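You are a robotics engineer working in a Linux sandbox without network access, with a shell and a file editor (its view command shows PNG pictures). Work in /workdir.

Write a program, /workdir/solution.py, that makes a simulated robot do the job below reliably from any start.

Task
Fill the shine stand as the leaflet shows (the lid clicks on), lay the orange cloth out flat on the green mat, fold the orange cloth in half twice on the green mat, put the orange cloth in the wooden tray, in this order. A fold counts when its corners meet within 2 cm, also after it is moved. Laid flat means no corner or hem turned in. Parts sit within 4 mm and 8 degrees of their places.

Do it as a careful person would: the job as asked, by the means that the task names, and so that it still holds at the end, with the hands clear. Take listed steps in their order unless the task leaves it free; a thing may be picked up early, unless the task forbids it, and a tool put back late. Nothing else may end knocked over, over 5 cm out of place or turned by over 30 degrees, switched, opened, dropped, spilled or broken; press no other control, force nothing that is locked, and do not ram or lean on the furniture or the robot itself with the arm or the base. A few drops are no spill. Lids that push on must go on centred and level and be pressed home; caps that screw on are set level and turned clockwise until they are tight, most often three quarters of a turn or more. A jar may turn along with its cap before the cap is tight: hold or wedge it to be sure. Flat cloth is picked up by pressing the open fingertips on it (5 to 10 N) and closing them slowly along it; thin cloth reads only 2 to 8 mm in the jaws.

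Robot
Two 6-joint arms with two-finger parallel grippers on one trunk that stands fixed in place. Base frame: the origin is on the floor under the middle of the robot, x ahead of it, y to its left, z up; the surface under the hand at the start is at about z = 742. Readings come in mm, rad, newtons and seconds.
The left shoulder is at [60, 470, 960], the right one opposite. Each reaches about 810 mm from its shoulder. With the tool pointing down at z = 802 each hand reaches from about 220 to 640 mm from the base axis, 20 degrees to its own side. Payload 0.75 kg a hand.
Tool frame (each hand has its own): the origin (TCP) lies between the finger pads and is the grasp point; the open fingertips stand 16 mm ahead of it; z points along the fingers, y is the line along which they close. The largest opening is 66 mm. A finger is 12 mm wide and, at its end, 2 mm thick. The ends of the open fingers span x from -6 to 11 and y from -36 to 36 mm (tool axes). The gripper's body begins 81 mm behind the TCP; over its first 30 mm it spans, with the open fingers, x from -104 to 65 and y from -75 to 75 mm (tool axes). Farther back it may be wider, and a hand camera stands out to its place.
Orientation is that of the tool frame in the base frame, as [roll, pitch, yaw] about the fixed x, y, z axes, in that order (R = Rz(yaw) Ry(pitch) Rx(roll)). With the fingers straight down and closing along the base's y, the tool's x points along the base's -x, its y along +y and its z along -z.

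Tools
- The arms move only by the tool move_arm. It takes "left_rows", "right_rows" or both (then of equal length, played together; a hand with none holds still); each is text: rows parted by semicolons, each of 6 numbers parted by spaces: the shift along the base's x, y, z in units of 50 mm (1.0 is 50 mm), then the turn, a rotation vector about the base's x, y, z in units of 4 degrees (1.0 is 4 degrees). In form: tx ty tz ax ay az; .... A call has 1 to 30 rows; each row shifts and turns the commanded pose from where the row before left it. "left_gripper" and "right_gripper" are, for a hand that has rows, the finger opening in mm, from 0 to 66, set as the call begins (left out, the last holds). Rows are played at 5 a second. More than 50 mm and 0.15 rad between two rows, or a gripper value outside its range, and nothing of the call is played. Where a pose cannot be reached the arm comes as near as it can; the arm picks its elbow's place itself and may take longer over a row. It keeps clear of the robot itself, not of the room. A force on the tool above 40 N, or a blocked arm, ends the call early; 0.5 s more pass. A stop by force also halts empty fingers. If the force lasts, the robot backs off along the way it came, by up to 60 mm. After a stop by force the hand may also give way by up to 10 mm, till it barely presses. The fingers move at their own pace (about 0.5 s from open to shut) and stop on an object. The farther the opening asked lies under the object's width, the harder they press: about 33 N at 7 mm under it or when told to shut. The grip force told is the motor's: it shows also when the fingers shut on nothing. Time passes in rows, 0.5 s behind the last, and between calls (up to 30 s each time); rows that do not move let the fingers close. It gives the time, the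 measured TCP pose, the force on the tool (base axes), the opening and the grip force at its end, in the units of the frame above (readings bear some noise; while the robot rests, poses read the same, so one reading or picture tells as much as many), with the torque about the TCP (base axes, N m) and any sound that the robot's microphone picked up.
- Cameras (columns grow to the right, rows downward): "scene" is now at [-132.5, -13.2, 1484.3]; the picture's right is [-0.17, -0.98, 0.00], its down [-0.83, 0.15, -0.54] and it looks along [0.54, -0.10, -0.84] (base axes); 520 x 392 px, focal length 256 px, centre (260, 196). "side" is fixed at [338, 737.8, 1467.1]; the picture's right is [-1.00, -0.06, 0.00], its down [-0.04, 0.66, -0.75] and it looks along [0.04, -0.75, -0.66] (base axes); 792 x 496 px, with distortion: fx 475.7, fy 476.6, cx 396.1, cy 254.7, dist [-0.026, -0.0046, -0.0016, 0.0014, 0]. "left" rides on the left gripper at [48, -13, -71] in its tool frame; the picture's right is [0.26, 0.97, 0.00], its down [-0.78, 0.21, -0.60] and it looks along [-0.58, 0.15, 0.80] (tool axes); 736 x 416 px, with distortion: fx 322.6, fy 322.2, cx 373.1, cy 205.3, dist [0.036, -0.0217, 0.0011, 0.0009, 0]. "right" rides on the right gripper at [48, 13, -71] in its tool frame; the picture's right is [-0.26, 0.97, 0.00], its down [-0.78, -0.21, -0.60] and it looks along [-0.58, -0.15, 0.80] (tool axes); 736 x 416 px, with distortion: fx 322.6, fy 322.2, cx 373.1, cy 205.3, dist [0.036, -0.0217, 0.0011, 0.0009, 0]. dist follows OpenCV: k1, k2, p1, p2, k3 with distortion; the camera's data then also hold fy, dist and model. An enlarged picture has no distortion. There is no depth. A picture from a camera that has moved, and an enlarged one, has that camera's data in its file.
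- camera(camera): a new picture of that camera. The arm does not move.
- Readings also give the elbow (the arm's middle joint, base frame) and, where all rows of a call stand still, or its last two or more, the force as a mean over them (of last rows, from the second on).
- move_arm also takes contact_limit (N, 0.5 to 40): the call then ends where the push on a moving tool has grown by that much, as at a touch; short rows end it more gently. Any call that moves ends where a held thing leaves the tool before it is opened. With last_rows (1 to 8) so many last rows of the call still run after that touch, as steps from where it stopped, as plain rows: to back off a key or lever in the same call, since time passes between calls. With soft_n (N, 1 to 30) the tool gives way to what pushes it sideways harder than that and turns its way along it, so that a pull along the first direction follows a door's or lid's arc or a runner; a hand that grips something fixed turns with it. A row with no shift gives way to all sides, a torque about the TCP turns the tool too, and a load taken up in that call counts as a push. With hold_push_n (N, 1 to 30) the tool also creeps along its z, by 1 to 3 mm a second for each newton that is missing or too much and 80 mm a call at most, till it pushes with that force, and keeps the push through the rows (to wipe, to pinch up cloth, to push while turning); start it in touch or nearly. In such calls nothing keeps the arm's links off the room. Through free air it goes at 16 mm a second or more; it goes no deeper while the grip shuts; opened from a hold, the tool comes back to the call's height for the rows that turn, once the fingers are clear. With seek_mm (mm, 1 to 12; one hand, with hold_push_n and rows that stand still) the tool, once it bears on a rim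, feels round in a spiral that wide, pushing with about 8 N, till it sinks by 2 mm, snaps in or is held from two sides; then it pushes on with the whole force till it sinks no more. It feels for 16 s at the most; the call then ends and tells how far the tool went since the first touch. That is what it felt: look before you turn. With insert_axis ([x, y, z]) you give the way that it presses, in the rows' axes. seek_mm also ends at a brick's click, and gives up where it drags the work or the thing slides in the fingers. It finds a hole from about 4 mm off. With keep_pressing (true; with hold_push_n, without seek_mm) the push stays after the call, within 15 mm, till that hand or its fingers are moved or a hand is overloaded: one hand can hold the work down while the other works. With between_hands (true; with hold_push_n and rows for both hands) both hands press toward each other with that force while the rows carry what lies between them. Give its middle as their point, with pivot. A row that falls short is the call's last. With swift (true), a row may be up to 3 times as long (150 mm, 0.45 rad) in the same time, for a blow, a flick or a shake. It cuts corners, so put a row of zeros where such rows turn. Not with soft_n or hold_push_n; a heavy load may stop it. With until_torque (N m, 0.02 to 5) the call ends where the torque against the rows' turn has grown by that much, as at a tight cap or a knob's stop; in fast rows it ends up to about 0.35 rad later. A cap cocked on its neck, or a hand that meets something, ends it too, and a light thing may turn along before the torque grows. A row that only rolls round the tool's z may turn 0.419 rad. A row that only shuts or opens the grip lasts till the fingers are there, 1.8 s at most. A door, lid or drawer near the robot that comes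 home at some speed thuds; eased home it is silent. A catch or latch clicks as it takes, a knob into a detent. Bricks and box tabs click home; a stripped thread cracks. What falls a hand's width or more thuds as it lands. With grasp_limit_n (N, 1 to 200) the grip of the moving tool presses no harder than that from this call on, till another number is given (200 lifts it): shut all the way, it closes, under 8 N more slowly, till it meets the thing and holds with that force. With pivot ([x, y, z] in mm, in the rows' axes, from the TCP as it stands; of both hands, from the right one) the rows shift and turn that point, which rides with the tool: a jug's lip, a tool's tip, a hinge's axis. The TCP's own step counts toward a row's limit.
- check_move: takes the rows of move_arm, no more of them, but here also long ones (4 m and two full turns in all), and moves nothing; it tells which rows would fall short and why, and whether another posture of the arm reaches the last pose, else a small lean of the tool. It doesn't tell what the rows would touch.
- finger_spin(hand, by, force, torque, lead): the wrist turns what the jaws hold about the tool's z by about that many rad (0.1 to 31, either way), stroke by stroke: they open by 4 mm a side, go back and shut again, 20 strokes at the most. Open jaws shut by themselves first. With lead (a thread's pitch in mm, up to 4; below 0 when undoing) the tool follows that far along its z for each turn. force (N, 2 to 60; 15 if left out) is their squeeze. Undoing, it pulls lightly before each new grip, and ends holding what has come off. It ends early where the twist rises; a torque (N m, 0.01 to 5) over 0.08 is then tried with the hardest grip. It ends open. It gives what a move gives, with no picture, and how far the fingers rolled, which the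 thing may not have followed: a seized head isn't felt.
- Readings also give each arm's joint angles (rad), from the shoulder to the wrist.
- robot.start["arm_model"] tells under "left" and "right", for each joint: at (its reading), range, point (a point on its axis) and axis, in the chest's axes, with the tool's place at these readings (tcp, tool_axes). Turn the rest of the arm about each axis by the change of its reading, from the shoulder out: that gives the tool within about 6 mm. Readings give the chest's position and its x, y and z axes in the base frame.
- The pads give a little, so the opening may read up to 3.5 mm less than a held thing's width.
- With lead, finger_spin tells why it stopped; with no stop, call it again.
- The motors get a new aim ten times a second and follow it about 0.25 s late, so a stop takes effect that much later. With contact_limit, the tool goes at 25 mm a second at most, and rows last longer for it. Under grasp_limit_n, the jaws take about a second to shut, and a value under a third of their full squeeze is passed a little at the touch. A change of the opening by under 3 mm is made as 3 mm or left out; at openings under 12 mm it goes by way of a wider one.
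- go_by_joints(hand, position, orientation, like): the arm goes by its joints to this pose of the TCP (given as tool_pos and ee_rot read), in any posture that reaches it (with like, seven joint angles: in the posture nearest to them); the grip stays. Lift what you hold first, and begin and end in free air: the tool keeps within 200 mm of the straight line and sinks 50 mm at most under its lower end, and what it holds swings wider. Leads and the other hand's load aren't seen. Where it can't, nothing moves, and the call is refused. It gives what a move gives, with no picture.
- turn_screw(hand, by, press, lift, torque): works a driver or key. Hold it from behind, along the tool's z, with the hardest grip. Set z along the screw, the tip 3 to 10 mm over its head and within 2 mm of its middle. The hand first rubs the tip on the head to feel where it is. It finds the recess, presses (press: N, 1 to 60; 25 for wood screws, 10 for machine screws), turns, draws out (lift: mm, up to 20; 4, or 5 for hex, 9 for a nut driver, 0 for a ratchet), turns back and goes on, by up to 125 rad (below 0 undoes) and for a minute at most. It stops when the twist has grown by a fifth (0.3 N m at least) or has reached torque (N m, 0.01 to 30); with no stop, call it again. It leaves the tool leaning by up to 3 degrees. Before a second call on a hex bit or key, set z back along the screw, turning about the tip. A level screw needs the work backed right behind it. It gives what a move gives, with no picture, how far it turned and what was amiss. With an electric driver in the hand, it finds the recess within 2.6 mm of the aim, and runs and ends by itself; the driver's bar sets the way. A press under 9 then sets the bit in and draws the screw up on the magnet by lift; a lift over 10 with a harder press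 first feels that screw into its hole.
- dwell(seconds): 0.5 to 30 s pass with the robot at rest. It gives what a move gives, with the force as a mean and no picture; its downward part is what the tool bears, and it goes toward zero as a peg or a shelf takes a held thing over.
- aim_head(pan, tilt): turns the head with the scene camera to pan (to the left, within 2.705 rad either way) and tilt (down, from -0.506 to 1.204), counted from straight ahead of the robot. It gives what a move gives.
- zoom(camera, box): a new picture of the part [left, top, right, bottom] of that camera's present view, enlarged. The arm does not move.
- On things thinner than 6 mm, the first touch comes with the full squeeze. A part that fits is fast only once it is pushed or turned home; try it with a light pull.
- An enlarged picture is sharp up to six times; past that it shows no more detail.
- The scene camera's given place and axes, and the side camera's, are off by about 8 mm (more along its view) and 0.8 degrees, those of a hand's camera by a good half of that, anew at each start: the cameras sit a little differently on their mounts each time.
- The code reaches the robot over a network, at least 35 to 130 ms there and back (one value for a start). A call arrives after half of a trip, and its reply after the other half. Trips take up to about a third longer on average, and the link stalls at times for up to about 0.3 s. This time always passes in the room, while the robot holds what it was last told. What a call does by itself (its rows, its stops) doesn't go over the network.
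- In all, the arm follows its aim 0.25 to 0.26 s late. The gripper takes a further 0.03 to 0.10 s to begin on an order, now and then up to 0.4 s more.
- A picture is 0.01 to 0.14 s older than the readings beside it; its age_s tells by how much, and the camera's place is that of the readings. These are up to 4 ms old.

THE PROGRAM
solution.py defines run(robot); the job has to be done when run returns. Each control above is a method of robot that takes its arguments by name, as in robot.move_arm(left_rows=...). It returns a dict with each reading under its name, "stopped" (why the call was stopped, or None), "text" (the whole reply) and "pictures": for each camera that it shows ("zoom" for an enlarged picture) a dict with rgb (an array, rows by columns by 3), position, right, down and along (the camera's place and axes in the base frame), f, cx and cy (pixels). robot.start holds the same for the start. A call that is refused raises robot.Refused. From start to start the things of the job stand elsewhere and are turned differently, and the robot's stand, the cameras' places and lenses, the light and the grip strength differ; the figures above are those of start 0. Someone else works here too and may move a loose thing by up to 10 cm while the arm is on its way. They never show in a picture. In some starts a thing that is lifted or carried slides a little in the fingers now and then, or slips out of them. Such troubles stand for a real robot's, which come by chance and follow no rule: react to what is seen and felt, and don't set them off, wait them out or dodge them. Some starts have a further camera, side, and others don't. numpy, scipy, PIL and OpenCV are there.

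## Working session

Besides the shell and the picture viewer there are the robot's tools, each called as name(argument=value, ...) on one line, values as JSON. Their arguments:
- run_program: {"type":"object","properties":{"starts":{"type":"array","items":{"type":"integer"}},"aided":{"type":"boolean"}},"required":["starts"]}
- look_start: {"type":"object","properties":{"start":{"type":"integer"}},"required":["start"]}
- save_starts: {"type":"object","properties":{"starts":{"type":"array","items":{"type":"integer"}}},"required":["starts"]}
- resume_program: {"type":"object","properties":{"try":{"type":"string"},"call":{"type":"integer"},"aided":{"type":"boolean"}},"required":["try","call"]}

Start 0 reads:
t: 0.0
left_tool_pos: [316.1, 159.7, 1076.0]
left_ee_rot: [3.126, -0.014, 3.138]
left_force: [-0.2, -0.1, 0.1]
left_wrist_torque: [-0.02, -0.01, 0.02]
left_opening: 65.9
left_grasp_force: 0.0
left_joint angles: [0.881, 0.166, 0.0, 1.307, 0.0, 1.691, 0.876]
left_elbow: [129.1, 387.1, 1246.1]
right_tool_pos: [344.4, -70.4, 959.6]
right_ee_rot: [-3.121, -0.014, -3.136]
right_force: [-0.3, 0.1, 0.5]
right_wrist_torque: [-0.02, 0.01, -0.02]
right_opening: 65.9
right_grasp_force: 0.1
right_joint angles: [0.953, 0.506, 0.0, 1.18, 0.0, 1.482, 0.946]
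right_elbow: [174.0, -308.9, 1194.0]
chest position: [-0.1, -0.1, 960.0]
chest axes: [[1.0, 0.0, 0.0], [0.0, 1.0, 0.0], [0.0, 0.0, 1.0]]
head pan, tilt: [-0.175, 0.995]
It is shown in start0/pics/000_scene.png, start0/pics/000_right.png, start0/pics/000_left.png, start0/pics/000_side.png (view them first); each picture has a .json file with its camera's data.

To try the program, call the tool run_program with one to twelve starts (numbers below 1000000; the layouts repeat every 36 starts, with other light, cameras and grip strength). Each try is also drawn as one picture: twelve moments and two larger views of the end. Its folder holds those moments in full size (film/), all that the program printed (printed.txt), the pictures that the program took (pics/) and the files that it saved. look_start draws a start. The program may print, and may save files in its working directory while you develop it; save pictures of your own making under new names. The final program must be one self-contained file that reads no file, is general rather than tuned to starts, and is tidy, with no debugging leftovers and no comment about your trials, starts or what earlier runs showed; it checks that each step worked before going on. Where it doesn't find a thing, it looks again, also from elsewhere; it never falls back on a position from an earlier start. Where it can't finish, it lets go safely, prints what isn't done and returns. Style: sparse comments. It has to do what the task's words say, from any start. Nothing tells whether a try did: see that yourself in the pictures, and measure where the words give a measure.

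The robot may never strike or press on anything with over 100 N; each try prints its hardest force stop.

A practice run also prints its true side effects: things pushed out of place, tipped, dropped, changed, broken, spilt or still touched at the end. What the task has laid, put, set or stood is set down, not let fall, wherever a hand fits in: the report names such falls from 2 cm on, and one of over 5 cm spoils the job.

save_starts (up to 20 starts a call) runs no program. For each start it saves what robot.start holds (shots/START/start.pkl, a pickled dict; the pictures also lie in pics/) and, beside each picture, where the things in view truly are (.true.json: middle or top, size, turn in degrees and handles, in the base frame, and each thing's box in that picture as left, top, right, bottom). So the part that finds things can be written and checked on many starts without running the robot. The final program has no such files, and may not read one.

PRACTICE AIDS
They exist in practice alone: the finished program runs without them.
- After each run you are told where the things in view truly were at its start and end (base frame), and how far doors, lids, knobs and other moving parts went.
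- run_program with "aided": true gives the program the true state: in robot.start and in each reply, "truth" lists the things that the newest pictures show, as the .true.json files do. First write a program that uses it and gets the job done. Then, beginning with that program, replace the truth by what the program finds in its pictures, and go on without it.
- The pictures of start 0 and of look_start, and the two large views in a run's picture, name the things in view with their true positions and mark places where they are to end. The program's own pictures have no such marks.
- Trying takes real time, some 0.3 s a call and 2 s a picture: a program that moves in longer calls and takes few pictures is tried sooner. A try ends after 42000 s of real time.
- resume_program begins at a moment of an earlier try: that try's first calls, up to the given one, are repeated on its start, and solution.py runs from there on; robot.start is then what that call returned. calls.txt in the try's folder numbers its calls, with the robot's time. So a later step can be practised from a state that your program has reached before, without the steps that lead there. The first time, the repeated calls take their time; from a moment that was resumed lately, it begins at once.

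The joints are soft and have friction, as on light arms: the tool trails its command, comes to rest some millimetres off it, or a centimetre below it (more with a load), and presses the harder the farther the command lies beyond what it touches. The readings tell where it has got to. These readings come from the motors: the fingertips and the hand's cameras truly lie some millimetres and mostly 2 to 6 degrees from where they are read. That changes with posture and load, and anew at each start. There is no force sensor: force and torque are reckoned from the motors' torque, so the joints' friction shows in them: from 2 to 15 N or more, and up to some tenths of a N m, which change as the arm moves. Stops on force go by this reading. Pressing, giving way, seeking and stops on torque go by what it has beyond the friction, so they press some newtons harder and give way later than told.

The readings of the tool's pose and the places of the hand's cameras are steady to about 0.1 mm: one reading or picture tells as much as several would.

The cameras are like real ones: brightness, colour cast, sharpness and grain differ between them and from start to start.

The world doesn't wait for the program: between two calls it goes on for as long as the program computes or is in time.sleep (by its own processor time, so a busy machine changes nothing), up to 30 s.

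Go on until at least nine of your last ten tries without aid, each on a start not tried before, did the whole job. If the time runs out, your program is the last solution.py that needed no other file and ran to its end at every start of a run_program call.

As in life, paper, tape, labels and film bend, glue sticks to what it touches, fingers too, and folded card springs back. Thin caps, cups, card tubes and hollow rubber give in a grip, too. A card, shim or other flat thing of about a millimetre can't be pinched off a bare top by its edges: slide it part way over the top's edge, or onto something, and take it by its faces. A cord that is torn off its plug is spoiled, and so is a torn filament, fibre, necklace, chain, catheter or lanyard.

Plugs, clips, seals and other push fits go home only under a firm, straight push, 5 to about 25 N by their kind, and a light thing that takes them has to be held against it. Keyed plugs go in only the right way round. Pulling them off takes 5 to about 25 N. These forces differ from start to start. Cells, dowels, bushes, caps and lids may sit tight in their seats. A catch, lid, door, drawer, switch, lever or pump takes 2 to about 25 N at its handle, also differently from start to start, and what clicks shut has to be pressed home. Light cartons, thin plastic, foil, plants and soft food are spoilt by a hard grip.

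```bash
cd /workdir; ls -laR . | head -50; cat start0/pics/*.json; nproc; free -g; python3 -c "import cv2, scipy, numpy; print(cv2.__version__, scipy.__version__, numpy.__version__)"; python3 --version
```

```text
.:
total 16
drwxr-xr-x  4 agent agent 4096 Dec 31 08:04 .
drwxr-xr-x 22 root  root  4096 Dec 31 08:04 ..
drwxr-xr-x  2 agent agent 4096 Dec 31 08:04 pics
drwxr-xr-x  3 agent agent 4096 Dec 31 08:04 start0

./pics:
total 8
drwxr-xr-x 2 agent agent 4096 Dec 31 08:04 .
drwxr-xr-x 4 agent agent 4096 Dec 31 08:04 ..

./start0:
total 12
drwxr-xr-x 3 agent agent 4096 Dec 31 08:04 .
drwxr-xr-x 4 agent agent 4096 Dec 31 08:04 ..
drwxr-xr-x 2 agent agent 4096 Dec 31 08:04 pics

./start0/pics:
total 1868
drwxr-xr-x 2 agent agent   4096 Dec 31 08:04 .
drwxr-xr-x 3 agent agent   4096 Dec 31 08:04 ..
-rw-r--r-- 1 agent agent    271 Jan  1  1970 000_left.json
-rw-r--r-- 1 agent agent 474828 Jan  1  1970 000_left.png
-rw-r--r-- 1 agent agent    274 Jan  1  1970 000_right.json
-rw-r--r-- 1 agent agent 458081 Jan  1  1970 000_right.png
-rw-r--r-- 1 agent agent    196 Jan  1  1970 000_scene.json
-rw-r--r-- 1 agent agent 326137 Jan  1  1970 000_scene.png
-rw-r--r-- 1 agent agent    276 Jan  1  1970 000_side.json
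-rw-r--r-- 1 agent agent 623983 Jan  1  1970 000_side.png
{"position": [269.6, 146.4, 1147.2], "right": [-0.2526, 0.9674, 0.0194], "down": [0.7848, 0.1931, 0.5888], "along": [0.5659, 0.164, -0.808], "f": 322.6, "cx": 373.1, "cy": 205.3, "fy": 322.2, "dist": [0.036, -0.0217, 0.0011, 0.0009, 0], "model": "radial", "age_s": 0.079}{"position": [296.7, -55.0, 1030.6], "right": [0.2507, 0.9678, -0.0235], "down": [0.7857, -0.1892, 0.589], "along": [0.5655, -0.1661, -0.8078], "f": 322.6, "cx": 373.1, "cy": 205.3, "fy": 322.2, "dist": [0.036, -0.0217, 0.0011, 0.0009, 0], "model": "radial", "age_s": 0.062}{"position": [-132.5, -13.2, 1484.3], "right": [-0.1745, -0.9847, 0.0], "down": [-0.826, 0.1464, -0.5443], "along": [0.5359, -0.095, -0.8389], "f": 255.5, "cx": 260.0, "cy": 196.0, "age_s": 0.062}{"position": [338.0, 737.8, 1467.1], "right": [-0.9983, -0.0589, 0.0], "down": [-0.0388, 0.6574, -0.7526], "along": [0.0443, -0.7513, -0.6585], "f": 475.7, "cx": 396.1, "cy": 254.7, "fy": 476.6, "dist": [-0.026, -0.0046, -0.0016, 0.0014, 0], "model": "radial", "age_s": 0.071}2
               total        used        free      shared  buff/cache   available
Mem:               3           0           3           0           0           3
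Swap:              0           0           0
4.12.0 1.16.1 2.3.5
Python 3.13.15
```

View /workdir/start0/pics/000_scene.png

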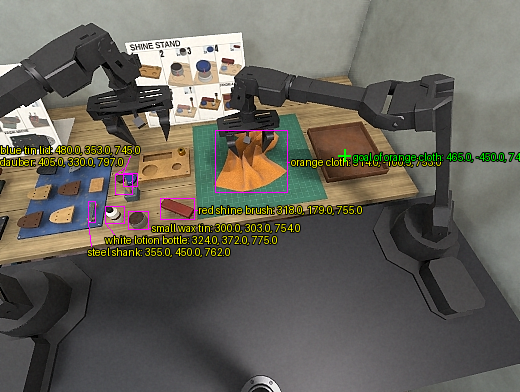

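View /workdir/start0/pics/000_right.png

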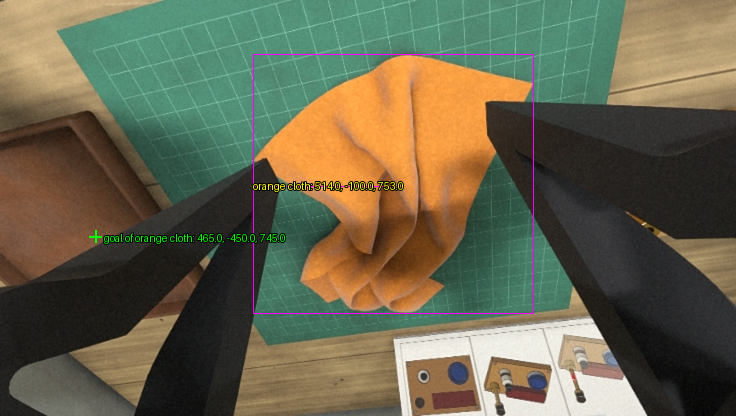

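View /workdir/start0/pics/000_left.png

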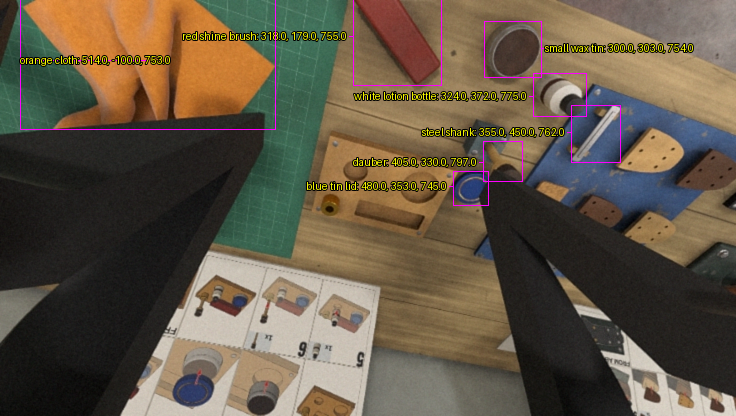

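View /workdir/start0/pics/000_side.png

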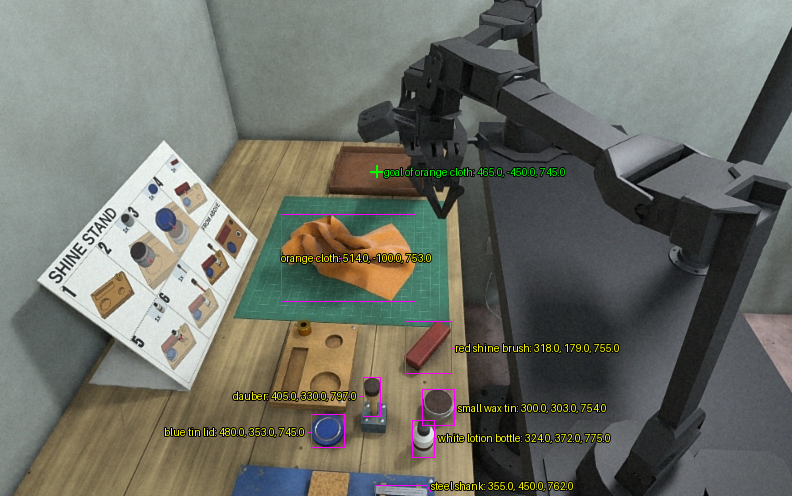

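save_starts(starts=[0,1,2,3,4,5,6,7,8,9,10,11,12,13,14,15,16,17])

```text
shots/0: start.pkl, pics/000_scene.true.json, pics/000_right.true.json, pics/000_left.true.json, pics/000_side.true.json
shots/1: start.pkl, pics/000_scene.true.json, pics/000_right.true.json, pics/000_left.true.json, pics/000_side.true.json
shots/2: start.pkl, pics/000_scene.true.json, pics/000_right.true.json, pics/000_left.true.json, pics/000_side.true.json
shots/3: start.pkl, pics/000_scene.true.json, pics/000_right.true.json, pics/000_left.true.json, pics/000_side.true.json
shots/4: start.pkl, pics/000_scene.true.json, pics/000_right.true.json, pics/000_left.true.json, pics/000_side.true.json
shots/5: start.pkl, pics/000_scene.true.json, pics/000_right.true.json, pics/000_left.true.json, pics/000_side.true.json
shots/6: start.pkl, pics/000_scene.true.json, pics/000_right.true.json, pics/000_left.true.json, pics/000_side.true.json
shots/7: start.pkl, pics/000_scene.true.json, pics/000_right.true.json, pics/000_left.true.json, pics/000_side.true.json
shots/8: start.pkl, pics/000_scene.true.json, pics/000_right.true.json, pics/000_left.true.json, pics/000_side.true.json
shots/9: start.pkl, pics/000_scene.true.json, pics/000_right.true.json, pics/000_left.true.json, pics/000_side.true.json
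shots/10: start.pkl, pics/000_scene.true.json, pics/000_right.true.json, pics/000_left.true.json, pics/000_side.true.json
shots/11: start.pkl, pics/000_scene.true.json, pics/000_right.true.json, pics/000_left.true.json, pics/000_side.true.json
shots/12: start.pkl, pics/000_scene.true.json, pics/000_right.true.json, pics/000_left.true.json, pics/000_side.true.json
shots/13: start.pkl, pics/000_scene.true.json, pics/000_right.true.json, pics/000_left.true.json, pics/000_side.true.json
shots/14: start.pkl, pics/000_scene.true.json, pics/000_right.true.json, pics/000_left.true.json, pics/000_side.true.json
shots/15: start.pkl, pics/000_scene.true.json, pics/000_right.true.json, pics/000_left.true.json, pics/000_side.true.json
shots/16: start.pkl, pics/000_scene.true.json, pics/000_right.true.json, pics/000_left.true.json, pics/000_side.true.json
shots/17: start.pkl, pics/000_scene.true.json, pics/000_right.true.json, pics/000_left.true.json, pics/000_side.true.json
```

```bash
cd /workdir; cat > solution.py <<'E'
def run(robot):
    s=robot.start
    print({k:v for k,v in s.items() if k not in('pictures',)})
    for b in ([115,25,255,130],[120,30,190,85],[180,30,250,85],[140,75,210,128],[185,70,255,125]):
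        r=robot.zoom(camera='scene',box=b)
    print(r['text'])
    robot.zoom(camera='side',box=[20,130,280,400])
    robot.zoom(camera='side',box=[260,300,480,470])
    robot.zoom(camera='left',box=[120,240,400,416])
    robot.zoom(camera='right',box=[380,310,640,416])
E
```

```text
(no output)
```

run_program(starts=[0], aided=true)

```text
start 0: the program ran to its end; ended at 1 s after 9 calls; force stops 0; side effects: none; picture: runs/002_start0/film.png
truly, at the start (base frame, mm): small wax tin middle [300.0, 303.0, 754.0], turned -103.0 degrees; white lotion bottle middle [324.0, 372.0, 775.0], turned -62.0 degrees; red shine brush middle [318.0, 179.0, 755.0], turned 57.0 degrees; dauber middle [405.0, 330.0, 797.0], turned -90.0 degrees; blue tin lid middle [480.0, 353.0, 745.0], turned -23.0 degrees; orange cloth middle [514.0, -100.0, 753.0], its own corners [[633.0, -42.0, 745.0], [636.0, -200.0, 743.0], [414.0, -211.0, 743.0], [396.0, 55.0, 743.0]], 52% lying open; green mat top [495.0, -100.0, 742.0], turned -90.0 degrees; wooden tray top [465.0, -450.0, 745.0], turned -90.0 degrees; steel shank middle [355.0, 450.0, 762.0], turned 0.0 degrees
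truly, at the end (base frame, mm): small wax tin middle [300.0, 303.0, 754.0], turned -103.0 degrees; white lotion bottle middle [324.0, 372.0, 775.0], turned -62.0 degrees; red shine brush middle [318.0, 179.0, 755.0], turned 57.0 degrees; dauber middle [405.0, 330.0, 797.0], turned -90.0 degrees; blue tin lid middle [480.0, 353.0, 745.0], turned -23.0 degrees; orange cloth middle [514.0, -100.0, 753.0], its own corners [[633.0, -42.0, 745.0], [636.0, -200.0, 743.0], [414.0, -211.0, 743.0], [396.0, 55.0, 743.0]], 52% lying open; green mat top [495.0, -100.0, 742.0], turned -90.0 degrees; wooden tray top [465.0, -450.0, 745.0], turned -90.0 degrees; steel shank middle [355.0, 450.0, 762.0], turned 0.0 degrees
_top_z': [740.0, 770.0]}, {'name': 'dauber', 'centre': [405.0, 330.0, 797.0], 'size': [26.0, 26.0, 106.0], 'yaw': -90.0, 'tilt': 0, 'foot_top_z': [744.0, 850.0]}, {'name': 'blue tin lid', 'centre': [480.0, 353.0, 745.0], 'size': [54.0, 54.0, 10.0], 'yaw': -23.0, 'tilt': 0, 'foot_top_z': [740.0, 750.0]}, {'name': 'orange cloth', 'centre': [514.0, -100.0, 753.0], 'corners': [[376.0, -146.0, 743.0], [636.0, -200.0, 743.0], [658.0, -77.0, 752.0], [396.0, 55.0, 743.0]], 'top_z': 783.0, 'own_corners': [[633.0, -42.0, 745.0], [636.0, -200.0, 743.0], [414.0, -211.0, 743.0], [396.0, 55.0, 743.0]], 'lies_open': 0.52}, {'name': 'green mat', 'top': [495.0, -100.0, 742.0], 'size': [436.0, 436.0], 'yaw': -90.0}, {'name': 'wooden tray', 'top': [465.0, -450.0, 745.0], 'size': [214.0, 242.0], 'yaw': -90.0}, {'name': 'steel shank', 'centre': [355.0, 450.0, 762.0], 'size': [76.0, 12.0, 4.0], 'yaw': 0.0, 'tilt': 0, 'foot_top_z': [760.0, 764.0]}], 'arm_model': {'left': {'at': [0.88052, 0.16511, 0.0, 1.3069, 0.00052, 1.69105, 0.8765], 'range': [[-3.05433, 3.05433], [-1.81514, 1.22173],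 [0.0, 0.0], [0.03491, 3.10669], [-3.05433, 3.05433], [-1.8326, 2.19911], [-3.05433, 3.05433]], 'point': [[60.0, 470.0, -48.0], [60.0, 470.0, 0.0], [60.0, 470.0, 0.0], [128.8, 386.7, 286.1], [255.5, 233.2, 305.8], [318.9, 156.5, 315.7], [317.4, 158.2, 211.0]], 'axis': [[0.0, 0.0, -1.0], [0.7711, 0.6367, 0.0], [0.0, 0.0, 0.0], [0.7711, 0.6367, 0.0], [-0.6336, 0.7674, -0.0985], [0.7711, 0.6367, -0.0005], [0.0141, -0.0163, 0.9998]], 'slides': [False, False, False, False, False, False, False], 'tcp': [316.1, 159.7, 116.0], 'tool_axes': [[-0.9999, 0.0033, 0.0134], [0.0035, 0.9999, 0.0162], [-0.0133, 0.0163, -0.9998]]}, 'right': {'at': [0.95225, 0.50562, 0.0, 1.18002, 0.0, 1.48144, 0.94614], 'range': [[-3.05433, 3.05433], [-1.81514, 1.22173], [0.0, 0.0], [0.03491, 3.10669], [-3.05433, 3.05433], [-1.8326, 2.19911], [-3.05433, 3.05433]], 'point': [[60.0, -470.0, -48.0], [60.0, -470.0, 0.0], [60.0, -470.0, 0.0], [174.5, -309.2, 233.6], [289.7, -147.3, 210.7], [347.3, -66.4, 199.3], [345.7, -68.5, 94.5]], 'axis': [[0.0, 0.0, 1.0], [-0.8147, 0.5799, 0.0], [0.0, 0.0, 0.0], [-0.8147, 0.5799, 0.0], [0.5761, 0.8093, -0.1145], [-0.8147, 0.5799, 0.0], [-0.0148, -0.0207, -0.9997]], 'slides': [False, False, False, False, False, False, False], 'tcp': [344.4, -70.5, -0.4], 'tool_axes': [[-0.9999, -0.0051, 0.0141], [-0.0054, 0.9998, -0.0206], [-0.014, -0.0207, -0.9997]]}}}
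7.13 times; it has an f, cx and cy of its own
```

```bash
cd /workdir; ls runs/002_start0 runs/002_start0/*/; cat runs/002_start0/printed.txt | head -c 5000; cat runs/002_start0/calls.txt; cat shots/0/pics/000_side.true.json
```

```text
runs/002_start0:
calls.txt
film
film.png
pics
printed.txt
solution.py

runs/002_start0/film/:
00_0s.png
01_0s.png
02_0s.png
03_0s.png
04_0s.png
05_0s.png
06_1s.png
07_1s.png
08_1s.png
09_1s.png
10_1s.png
11_1s.png

runs/002_start0/pics/:
000_left.json
000_left.png
000_right.json
000_right.png
000_scene.json
000_scene.png
000_side.json
000_side.png
001_zoom.json
001_zoom.png
002_zoom.json
002_zoom.png
003_zoom.json
003_zoom.png
004_zoom.json
004_zoom.png
005_zoom.json
005_zoom.png
006_zoom.json
006_zoom.png
007_zoom.json
007_zoom.png
008_zoom.json
008_zoom.png
009_zoom.json
009_zoom.png
{'stopped': None, 'text': 't: 0.0\nleft_tool_pos: [316.1, 159.7, 1076.0]\nleft_ee_rot: [3.126, -0.014, 3.138]\nleft_force: [-0.2, -0.1, 0.1]\nleft_wrist_torque: [-0.02, -0.01, 0.02]\nleft_opening: 65.9\nleft_grasp_force: 0.0\nleft_joint angles: [0.881, 0.166, 0.0, 1.307, 0.0, 1.691, 0.876]\nleft_elbow: [129.1, 387.1, 1246.1]\nright_tool_pos: [344.4, -70.4, 959.6]\nright_ee_rot: [-3.121, -0.014, -3.136]\nright_force: [-0.3, 0.1, 0.5]\nright_wrist_torque: [-0.02, 0.01, -0.02]\nright_opening: 65.9\nright_grasp_force: 0.1\nright_joint angles: [0.953, 0.506, 0.0, 1.18, 0.0, 1.482, 0.946]\nright_elbow: [174.0, -308.9, 1194.0]\nchest position: [-0.1, -0.1, 960.0]\nchest axes: [[1.0, 0.0, 0.0], [0.0, 1.0, 0.0], [0.0, 0.0, 1.0]]\nhead pan, tilt: [-0.175, 0.995]', 't': 0.0, 'left_tool_pos': [316.1, 159.7, 1076.0], 'left_ee_rot': [3.126, -0.014, 3.138], 'left_force': [-0.2, -0.1, 0.1], 'left_wrist_torque': [-0.02, -0.01, 0.02], 'left_opening': 65.9, 'left_grasp_force':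 0.0, 'left_joint angles': [0.881, 0.166, 0.0, 1.307, 0.0, 1.691, 0.876], 'left_elbow': [129.1, 387.1, 1246.1], 'right_tool_pos': [344.4, -70.4, 959.6], 'right_ee_rot': [-3.121, -0.014, -3.136], 'right_force': [-0.3, 0.1, 0.5], 'right_wrist_torque': [-0.02, 0.01, -0.02], 'right_opening': 65.9, 'right_grasp_force': 0.1, 'right_joint angles': [0.953, 0.506, 0.0, 1.18, 0.0, 1.482, 0.946], 'right_elbow': [174.0, -308.9, 1194.0], 'chest position': [-0.1, -0.1, 960.0], 'chest axes': [[1.0, 0.0, 0.0], [0.0, 1.0, 0.0], [0.0, 0.0, 1.0]], 'head pan, tilt': [-0.175, 0.995], 'truth': [{'name': 'small wax tin', 'centre': [300.0, 303.0, 754.0], 'size': [52.0, 52.0, 29.0], 'yaw': -103.0, 'tilt': 0, 'foot_top_z': [740.0, 769.0]}, {'name': 'white lotion bottle', 'centre': [324.0, 372.0, 775.0], 'size': [32.0, 32.0, 70.0], 'yaw': -62.0, 'tilt': 0, 'foot_top_z': [740.0, 810.0]}, {'name': 'red shine brush', 'centre': [318.0, 179.0, 755.0], 'size': [110.0, 35.0, 30.0], 'yaw': 57.0, 'tilt': 0, 'foot_top_z': [740.0, 770.0]}, {'name': 'dauber', 'centre': [405.0, 330.0, 797.0], 'size': [26.0, 26.0, 106.0], 'yaw': -90.0, 'tilt': 0, 'foot_top_z': [744.0, 850.0]}, {'name': 'blue tin lid', 'centre': [480.0, 353.0, 745.0], 'size': [54.0, 54.0, 10.0], 'yaw': -23.0, 'tilt': 0, 'foot_top_z': [740.0, 750.0]}, {'name': 'orange cloth', 'centre': [514.0, -100.0, 753.0], 'corners': [[376.0, -146.0, 743.0], [636.0, -200.0, 743.0], [658.0, -77.0, 752.0], [396.0, 55.0, 743.0]], 'top_z': 783.0, 'own_corners': [[633.0, -42.0, 745.0], [636.0, -200.0, 743.0], [414.0, -211.0, 743.0], [396.0, 55.0, 743.0]], 'lies_open': 0.52}, {'name': 'green mat', 'top': [495.0, -100.0, 742.0], 'size': [436.0, 436.0], 'yaw': -90.0}, {'name': 'wooden tray', 'top': [465.0, -450.0, 745.0], 'size': [214.0, 242.0], 'yaw': -90.0}, {'name':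 'steel shank', 'centre': [355.0, 450.0, 762.0], 'size': [76.0, 12.0, 4.0], 'yaw': 0.0, 'tilt': 0, 'foot_top_z': [760.0, 764.0]}], 'arm_model': {'left': {'at': [0.88052, 0.16511, 0.0, 1.3069, 0.00052, 1.69105, 0.8765], 'range': [[-3.05433, 3.05433], [-1.81514, 1.22173], [0.0, 0.0], [0.03491, 3.10669], [-3.05433, 3.05433], [-1.8326, 2.19911], [-3.05433, 3.05433]], 'point': [[60.0, 470.0, -48.0], [60.0, 470.0, 0.0], [60.0, 470.0, 0.0], [128.8, 386.7, 286.1], [255.5, 233.2, 305.8], [318.9, 156.5, 315.7], [317.4, 158.2, 211.0]], 'axis': [[0.0, 0.0, -1.0], [0.7711, 0.6367, 0.0], [0.0, 0.0, 0.0], [0.7711, 0.6367, 0.0], [-0.6336, 0.7674, -0.0985], [0.7711, 0.6367, -0.0005], [0.0141, -0.0163, 0.9998]], 'slides': [False, False, False, False, False, False, False], 'tcp': [316.1, 159.7, 116.0], 'tool_axes': [[-0.9999, 0.0033, 0.0134], [0.0035, 0.9999, 0.0162], [-0.0133, 0.0163, -0.9998]]}, 'right': {'at': [0.95225, 0.50562, 0.0, 1.18002, 0.0, 1.48144, 0.94614], 'range': [[-3.05433, 3.05433], [-1.81514, 1.22173], [0.0, 0.0], [0.03491, 3.10669], [-3.05433, 3.05433], [-1.8326, 2.19911], [-3.05433, 3.05433]], 'point': [[60.0, -470.0, -48.0], [60.0, -470.0, 0.0], [60.0, -470.0, 0.0], [174.5, -309.2, 233.6], [289.7, -147.3, 210.7], [347.3, -66.4, 199.3], [345.7, -68.5, 94.5]], 'axis': [[0.0, 0.0, 1.0], [-0.8147, 0.5799, 0.0], [0.0, 0.0, 0.0], [-0.8147, 0.5799, 0.0], [0.5761, 0.8093, -0.1145], [-0.8147, 0.5799, 0.0], [-0.0148, -0.0207, -0.9997]], 'slides': [False, False, False, False, False, False, False], 'tcp': [344.4, -70.5, -0.4], 'tool_axes': [[-0.9999, -0.0051, 0.0141], [-0.0054, 0.9998, -0.0206], [-0.014, -0.0207, -0.9997]]}}}
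7.13 times; it has an f, cx and cy of its own
1 0.1 s zoom
2 0.2 s zoom
3 0.3 s zoom
4 0.4 s zoom
5 0.5 s zoom
6 0.6 s zoom
7 0.7 s zoom
8 0.8 s zoom
9 0.9 s zoom
{"time_s": 0.0, "things": [{"name": "small wax tin", "centre": [300.0, 303.0, 754.0], "size": [52.0, 52.0, 29.0], "yaw": -103.0, "tilt": 0, "foot_top_z": [740.0, 769.0], "box": [422, 389, 454, 425]}, {"name": "white lotion bottle", "centre": [324.0, 372.0, 775.0], "size": [32.0, 32.0, 70.0], "yaw": -62.0, "tilt": 0, "foot_top_z": [740.0, 810.0], "box": [412, 420, 434, 457]}, {"name": "red shine brush", "centre": [318.0, 179.0, 755.0], "size": [110.0, 35.0, 30.0], "yaw": 57.0, "tilt": 0, "foot_top_z": [740.0, 770.0], "box": [405, 321, 451, 373]}, {"name": "dauber", "centre": [405.0, 330.0, 797.0], "size": [26.0, 26.0, 106.0], "yaw": -90.0, "tilt": 0, "foot_top_z": [744.0, 850.0], "box": [363, 377, 380, 416]}, {"name": "blue tin lid", "centre": [480.0, 353.0, 745.0], "size": [54.0, 54.0, 10.0], "yaw": -23.0, "tilt": 0, "foot_top_z": [740.0, 750.0], "box": [311, 414, 344, 447]}, {"name": "orange cloth", "centre": [514.0, -100.0, 753.0], "corners": [[376.0, -146.0, 743.0], [636.0, -200.0, 743.0], [658.0, -77.0, 752.0], [396.0, 55.0, 743.0]], "top_z": 783.0, "own_corners": [[633.0, -42.0, 745.0], [636.0, -200.0, 743.0], [414.0, -211.0, 743.0], [396.0, 55.0, 743.0]], "lies_open": 0.52, "box": [281, 214, 415, 301]}, {"name": "green mat", "top": [495.0, -100.0, 742.0], "size": [436.0, 436.0], "yaw": -90.0}, {"name": "wooden tray", "top": [465.0, -450.0, 745.0], "size": [214.0, 242.0], "yaw": -90.0}, {"name": "steel shank", "centre": [355.0, 450.0, 762.0], "size": [76.0, 12.0, 4.0], "yaw": 0.0, "tilt": 0, "foot_top_z": [760.0, 764.0], "box": [375, 485, 427, 497]}]}
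```

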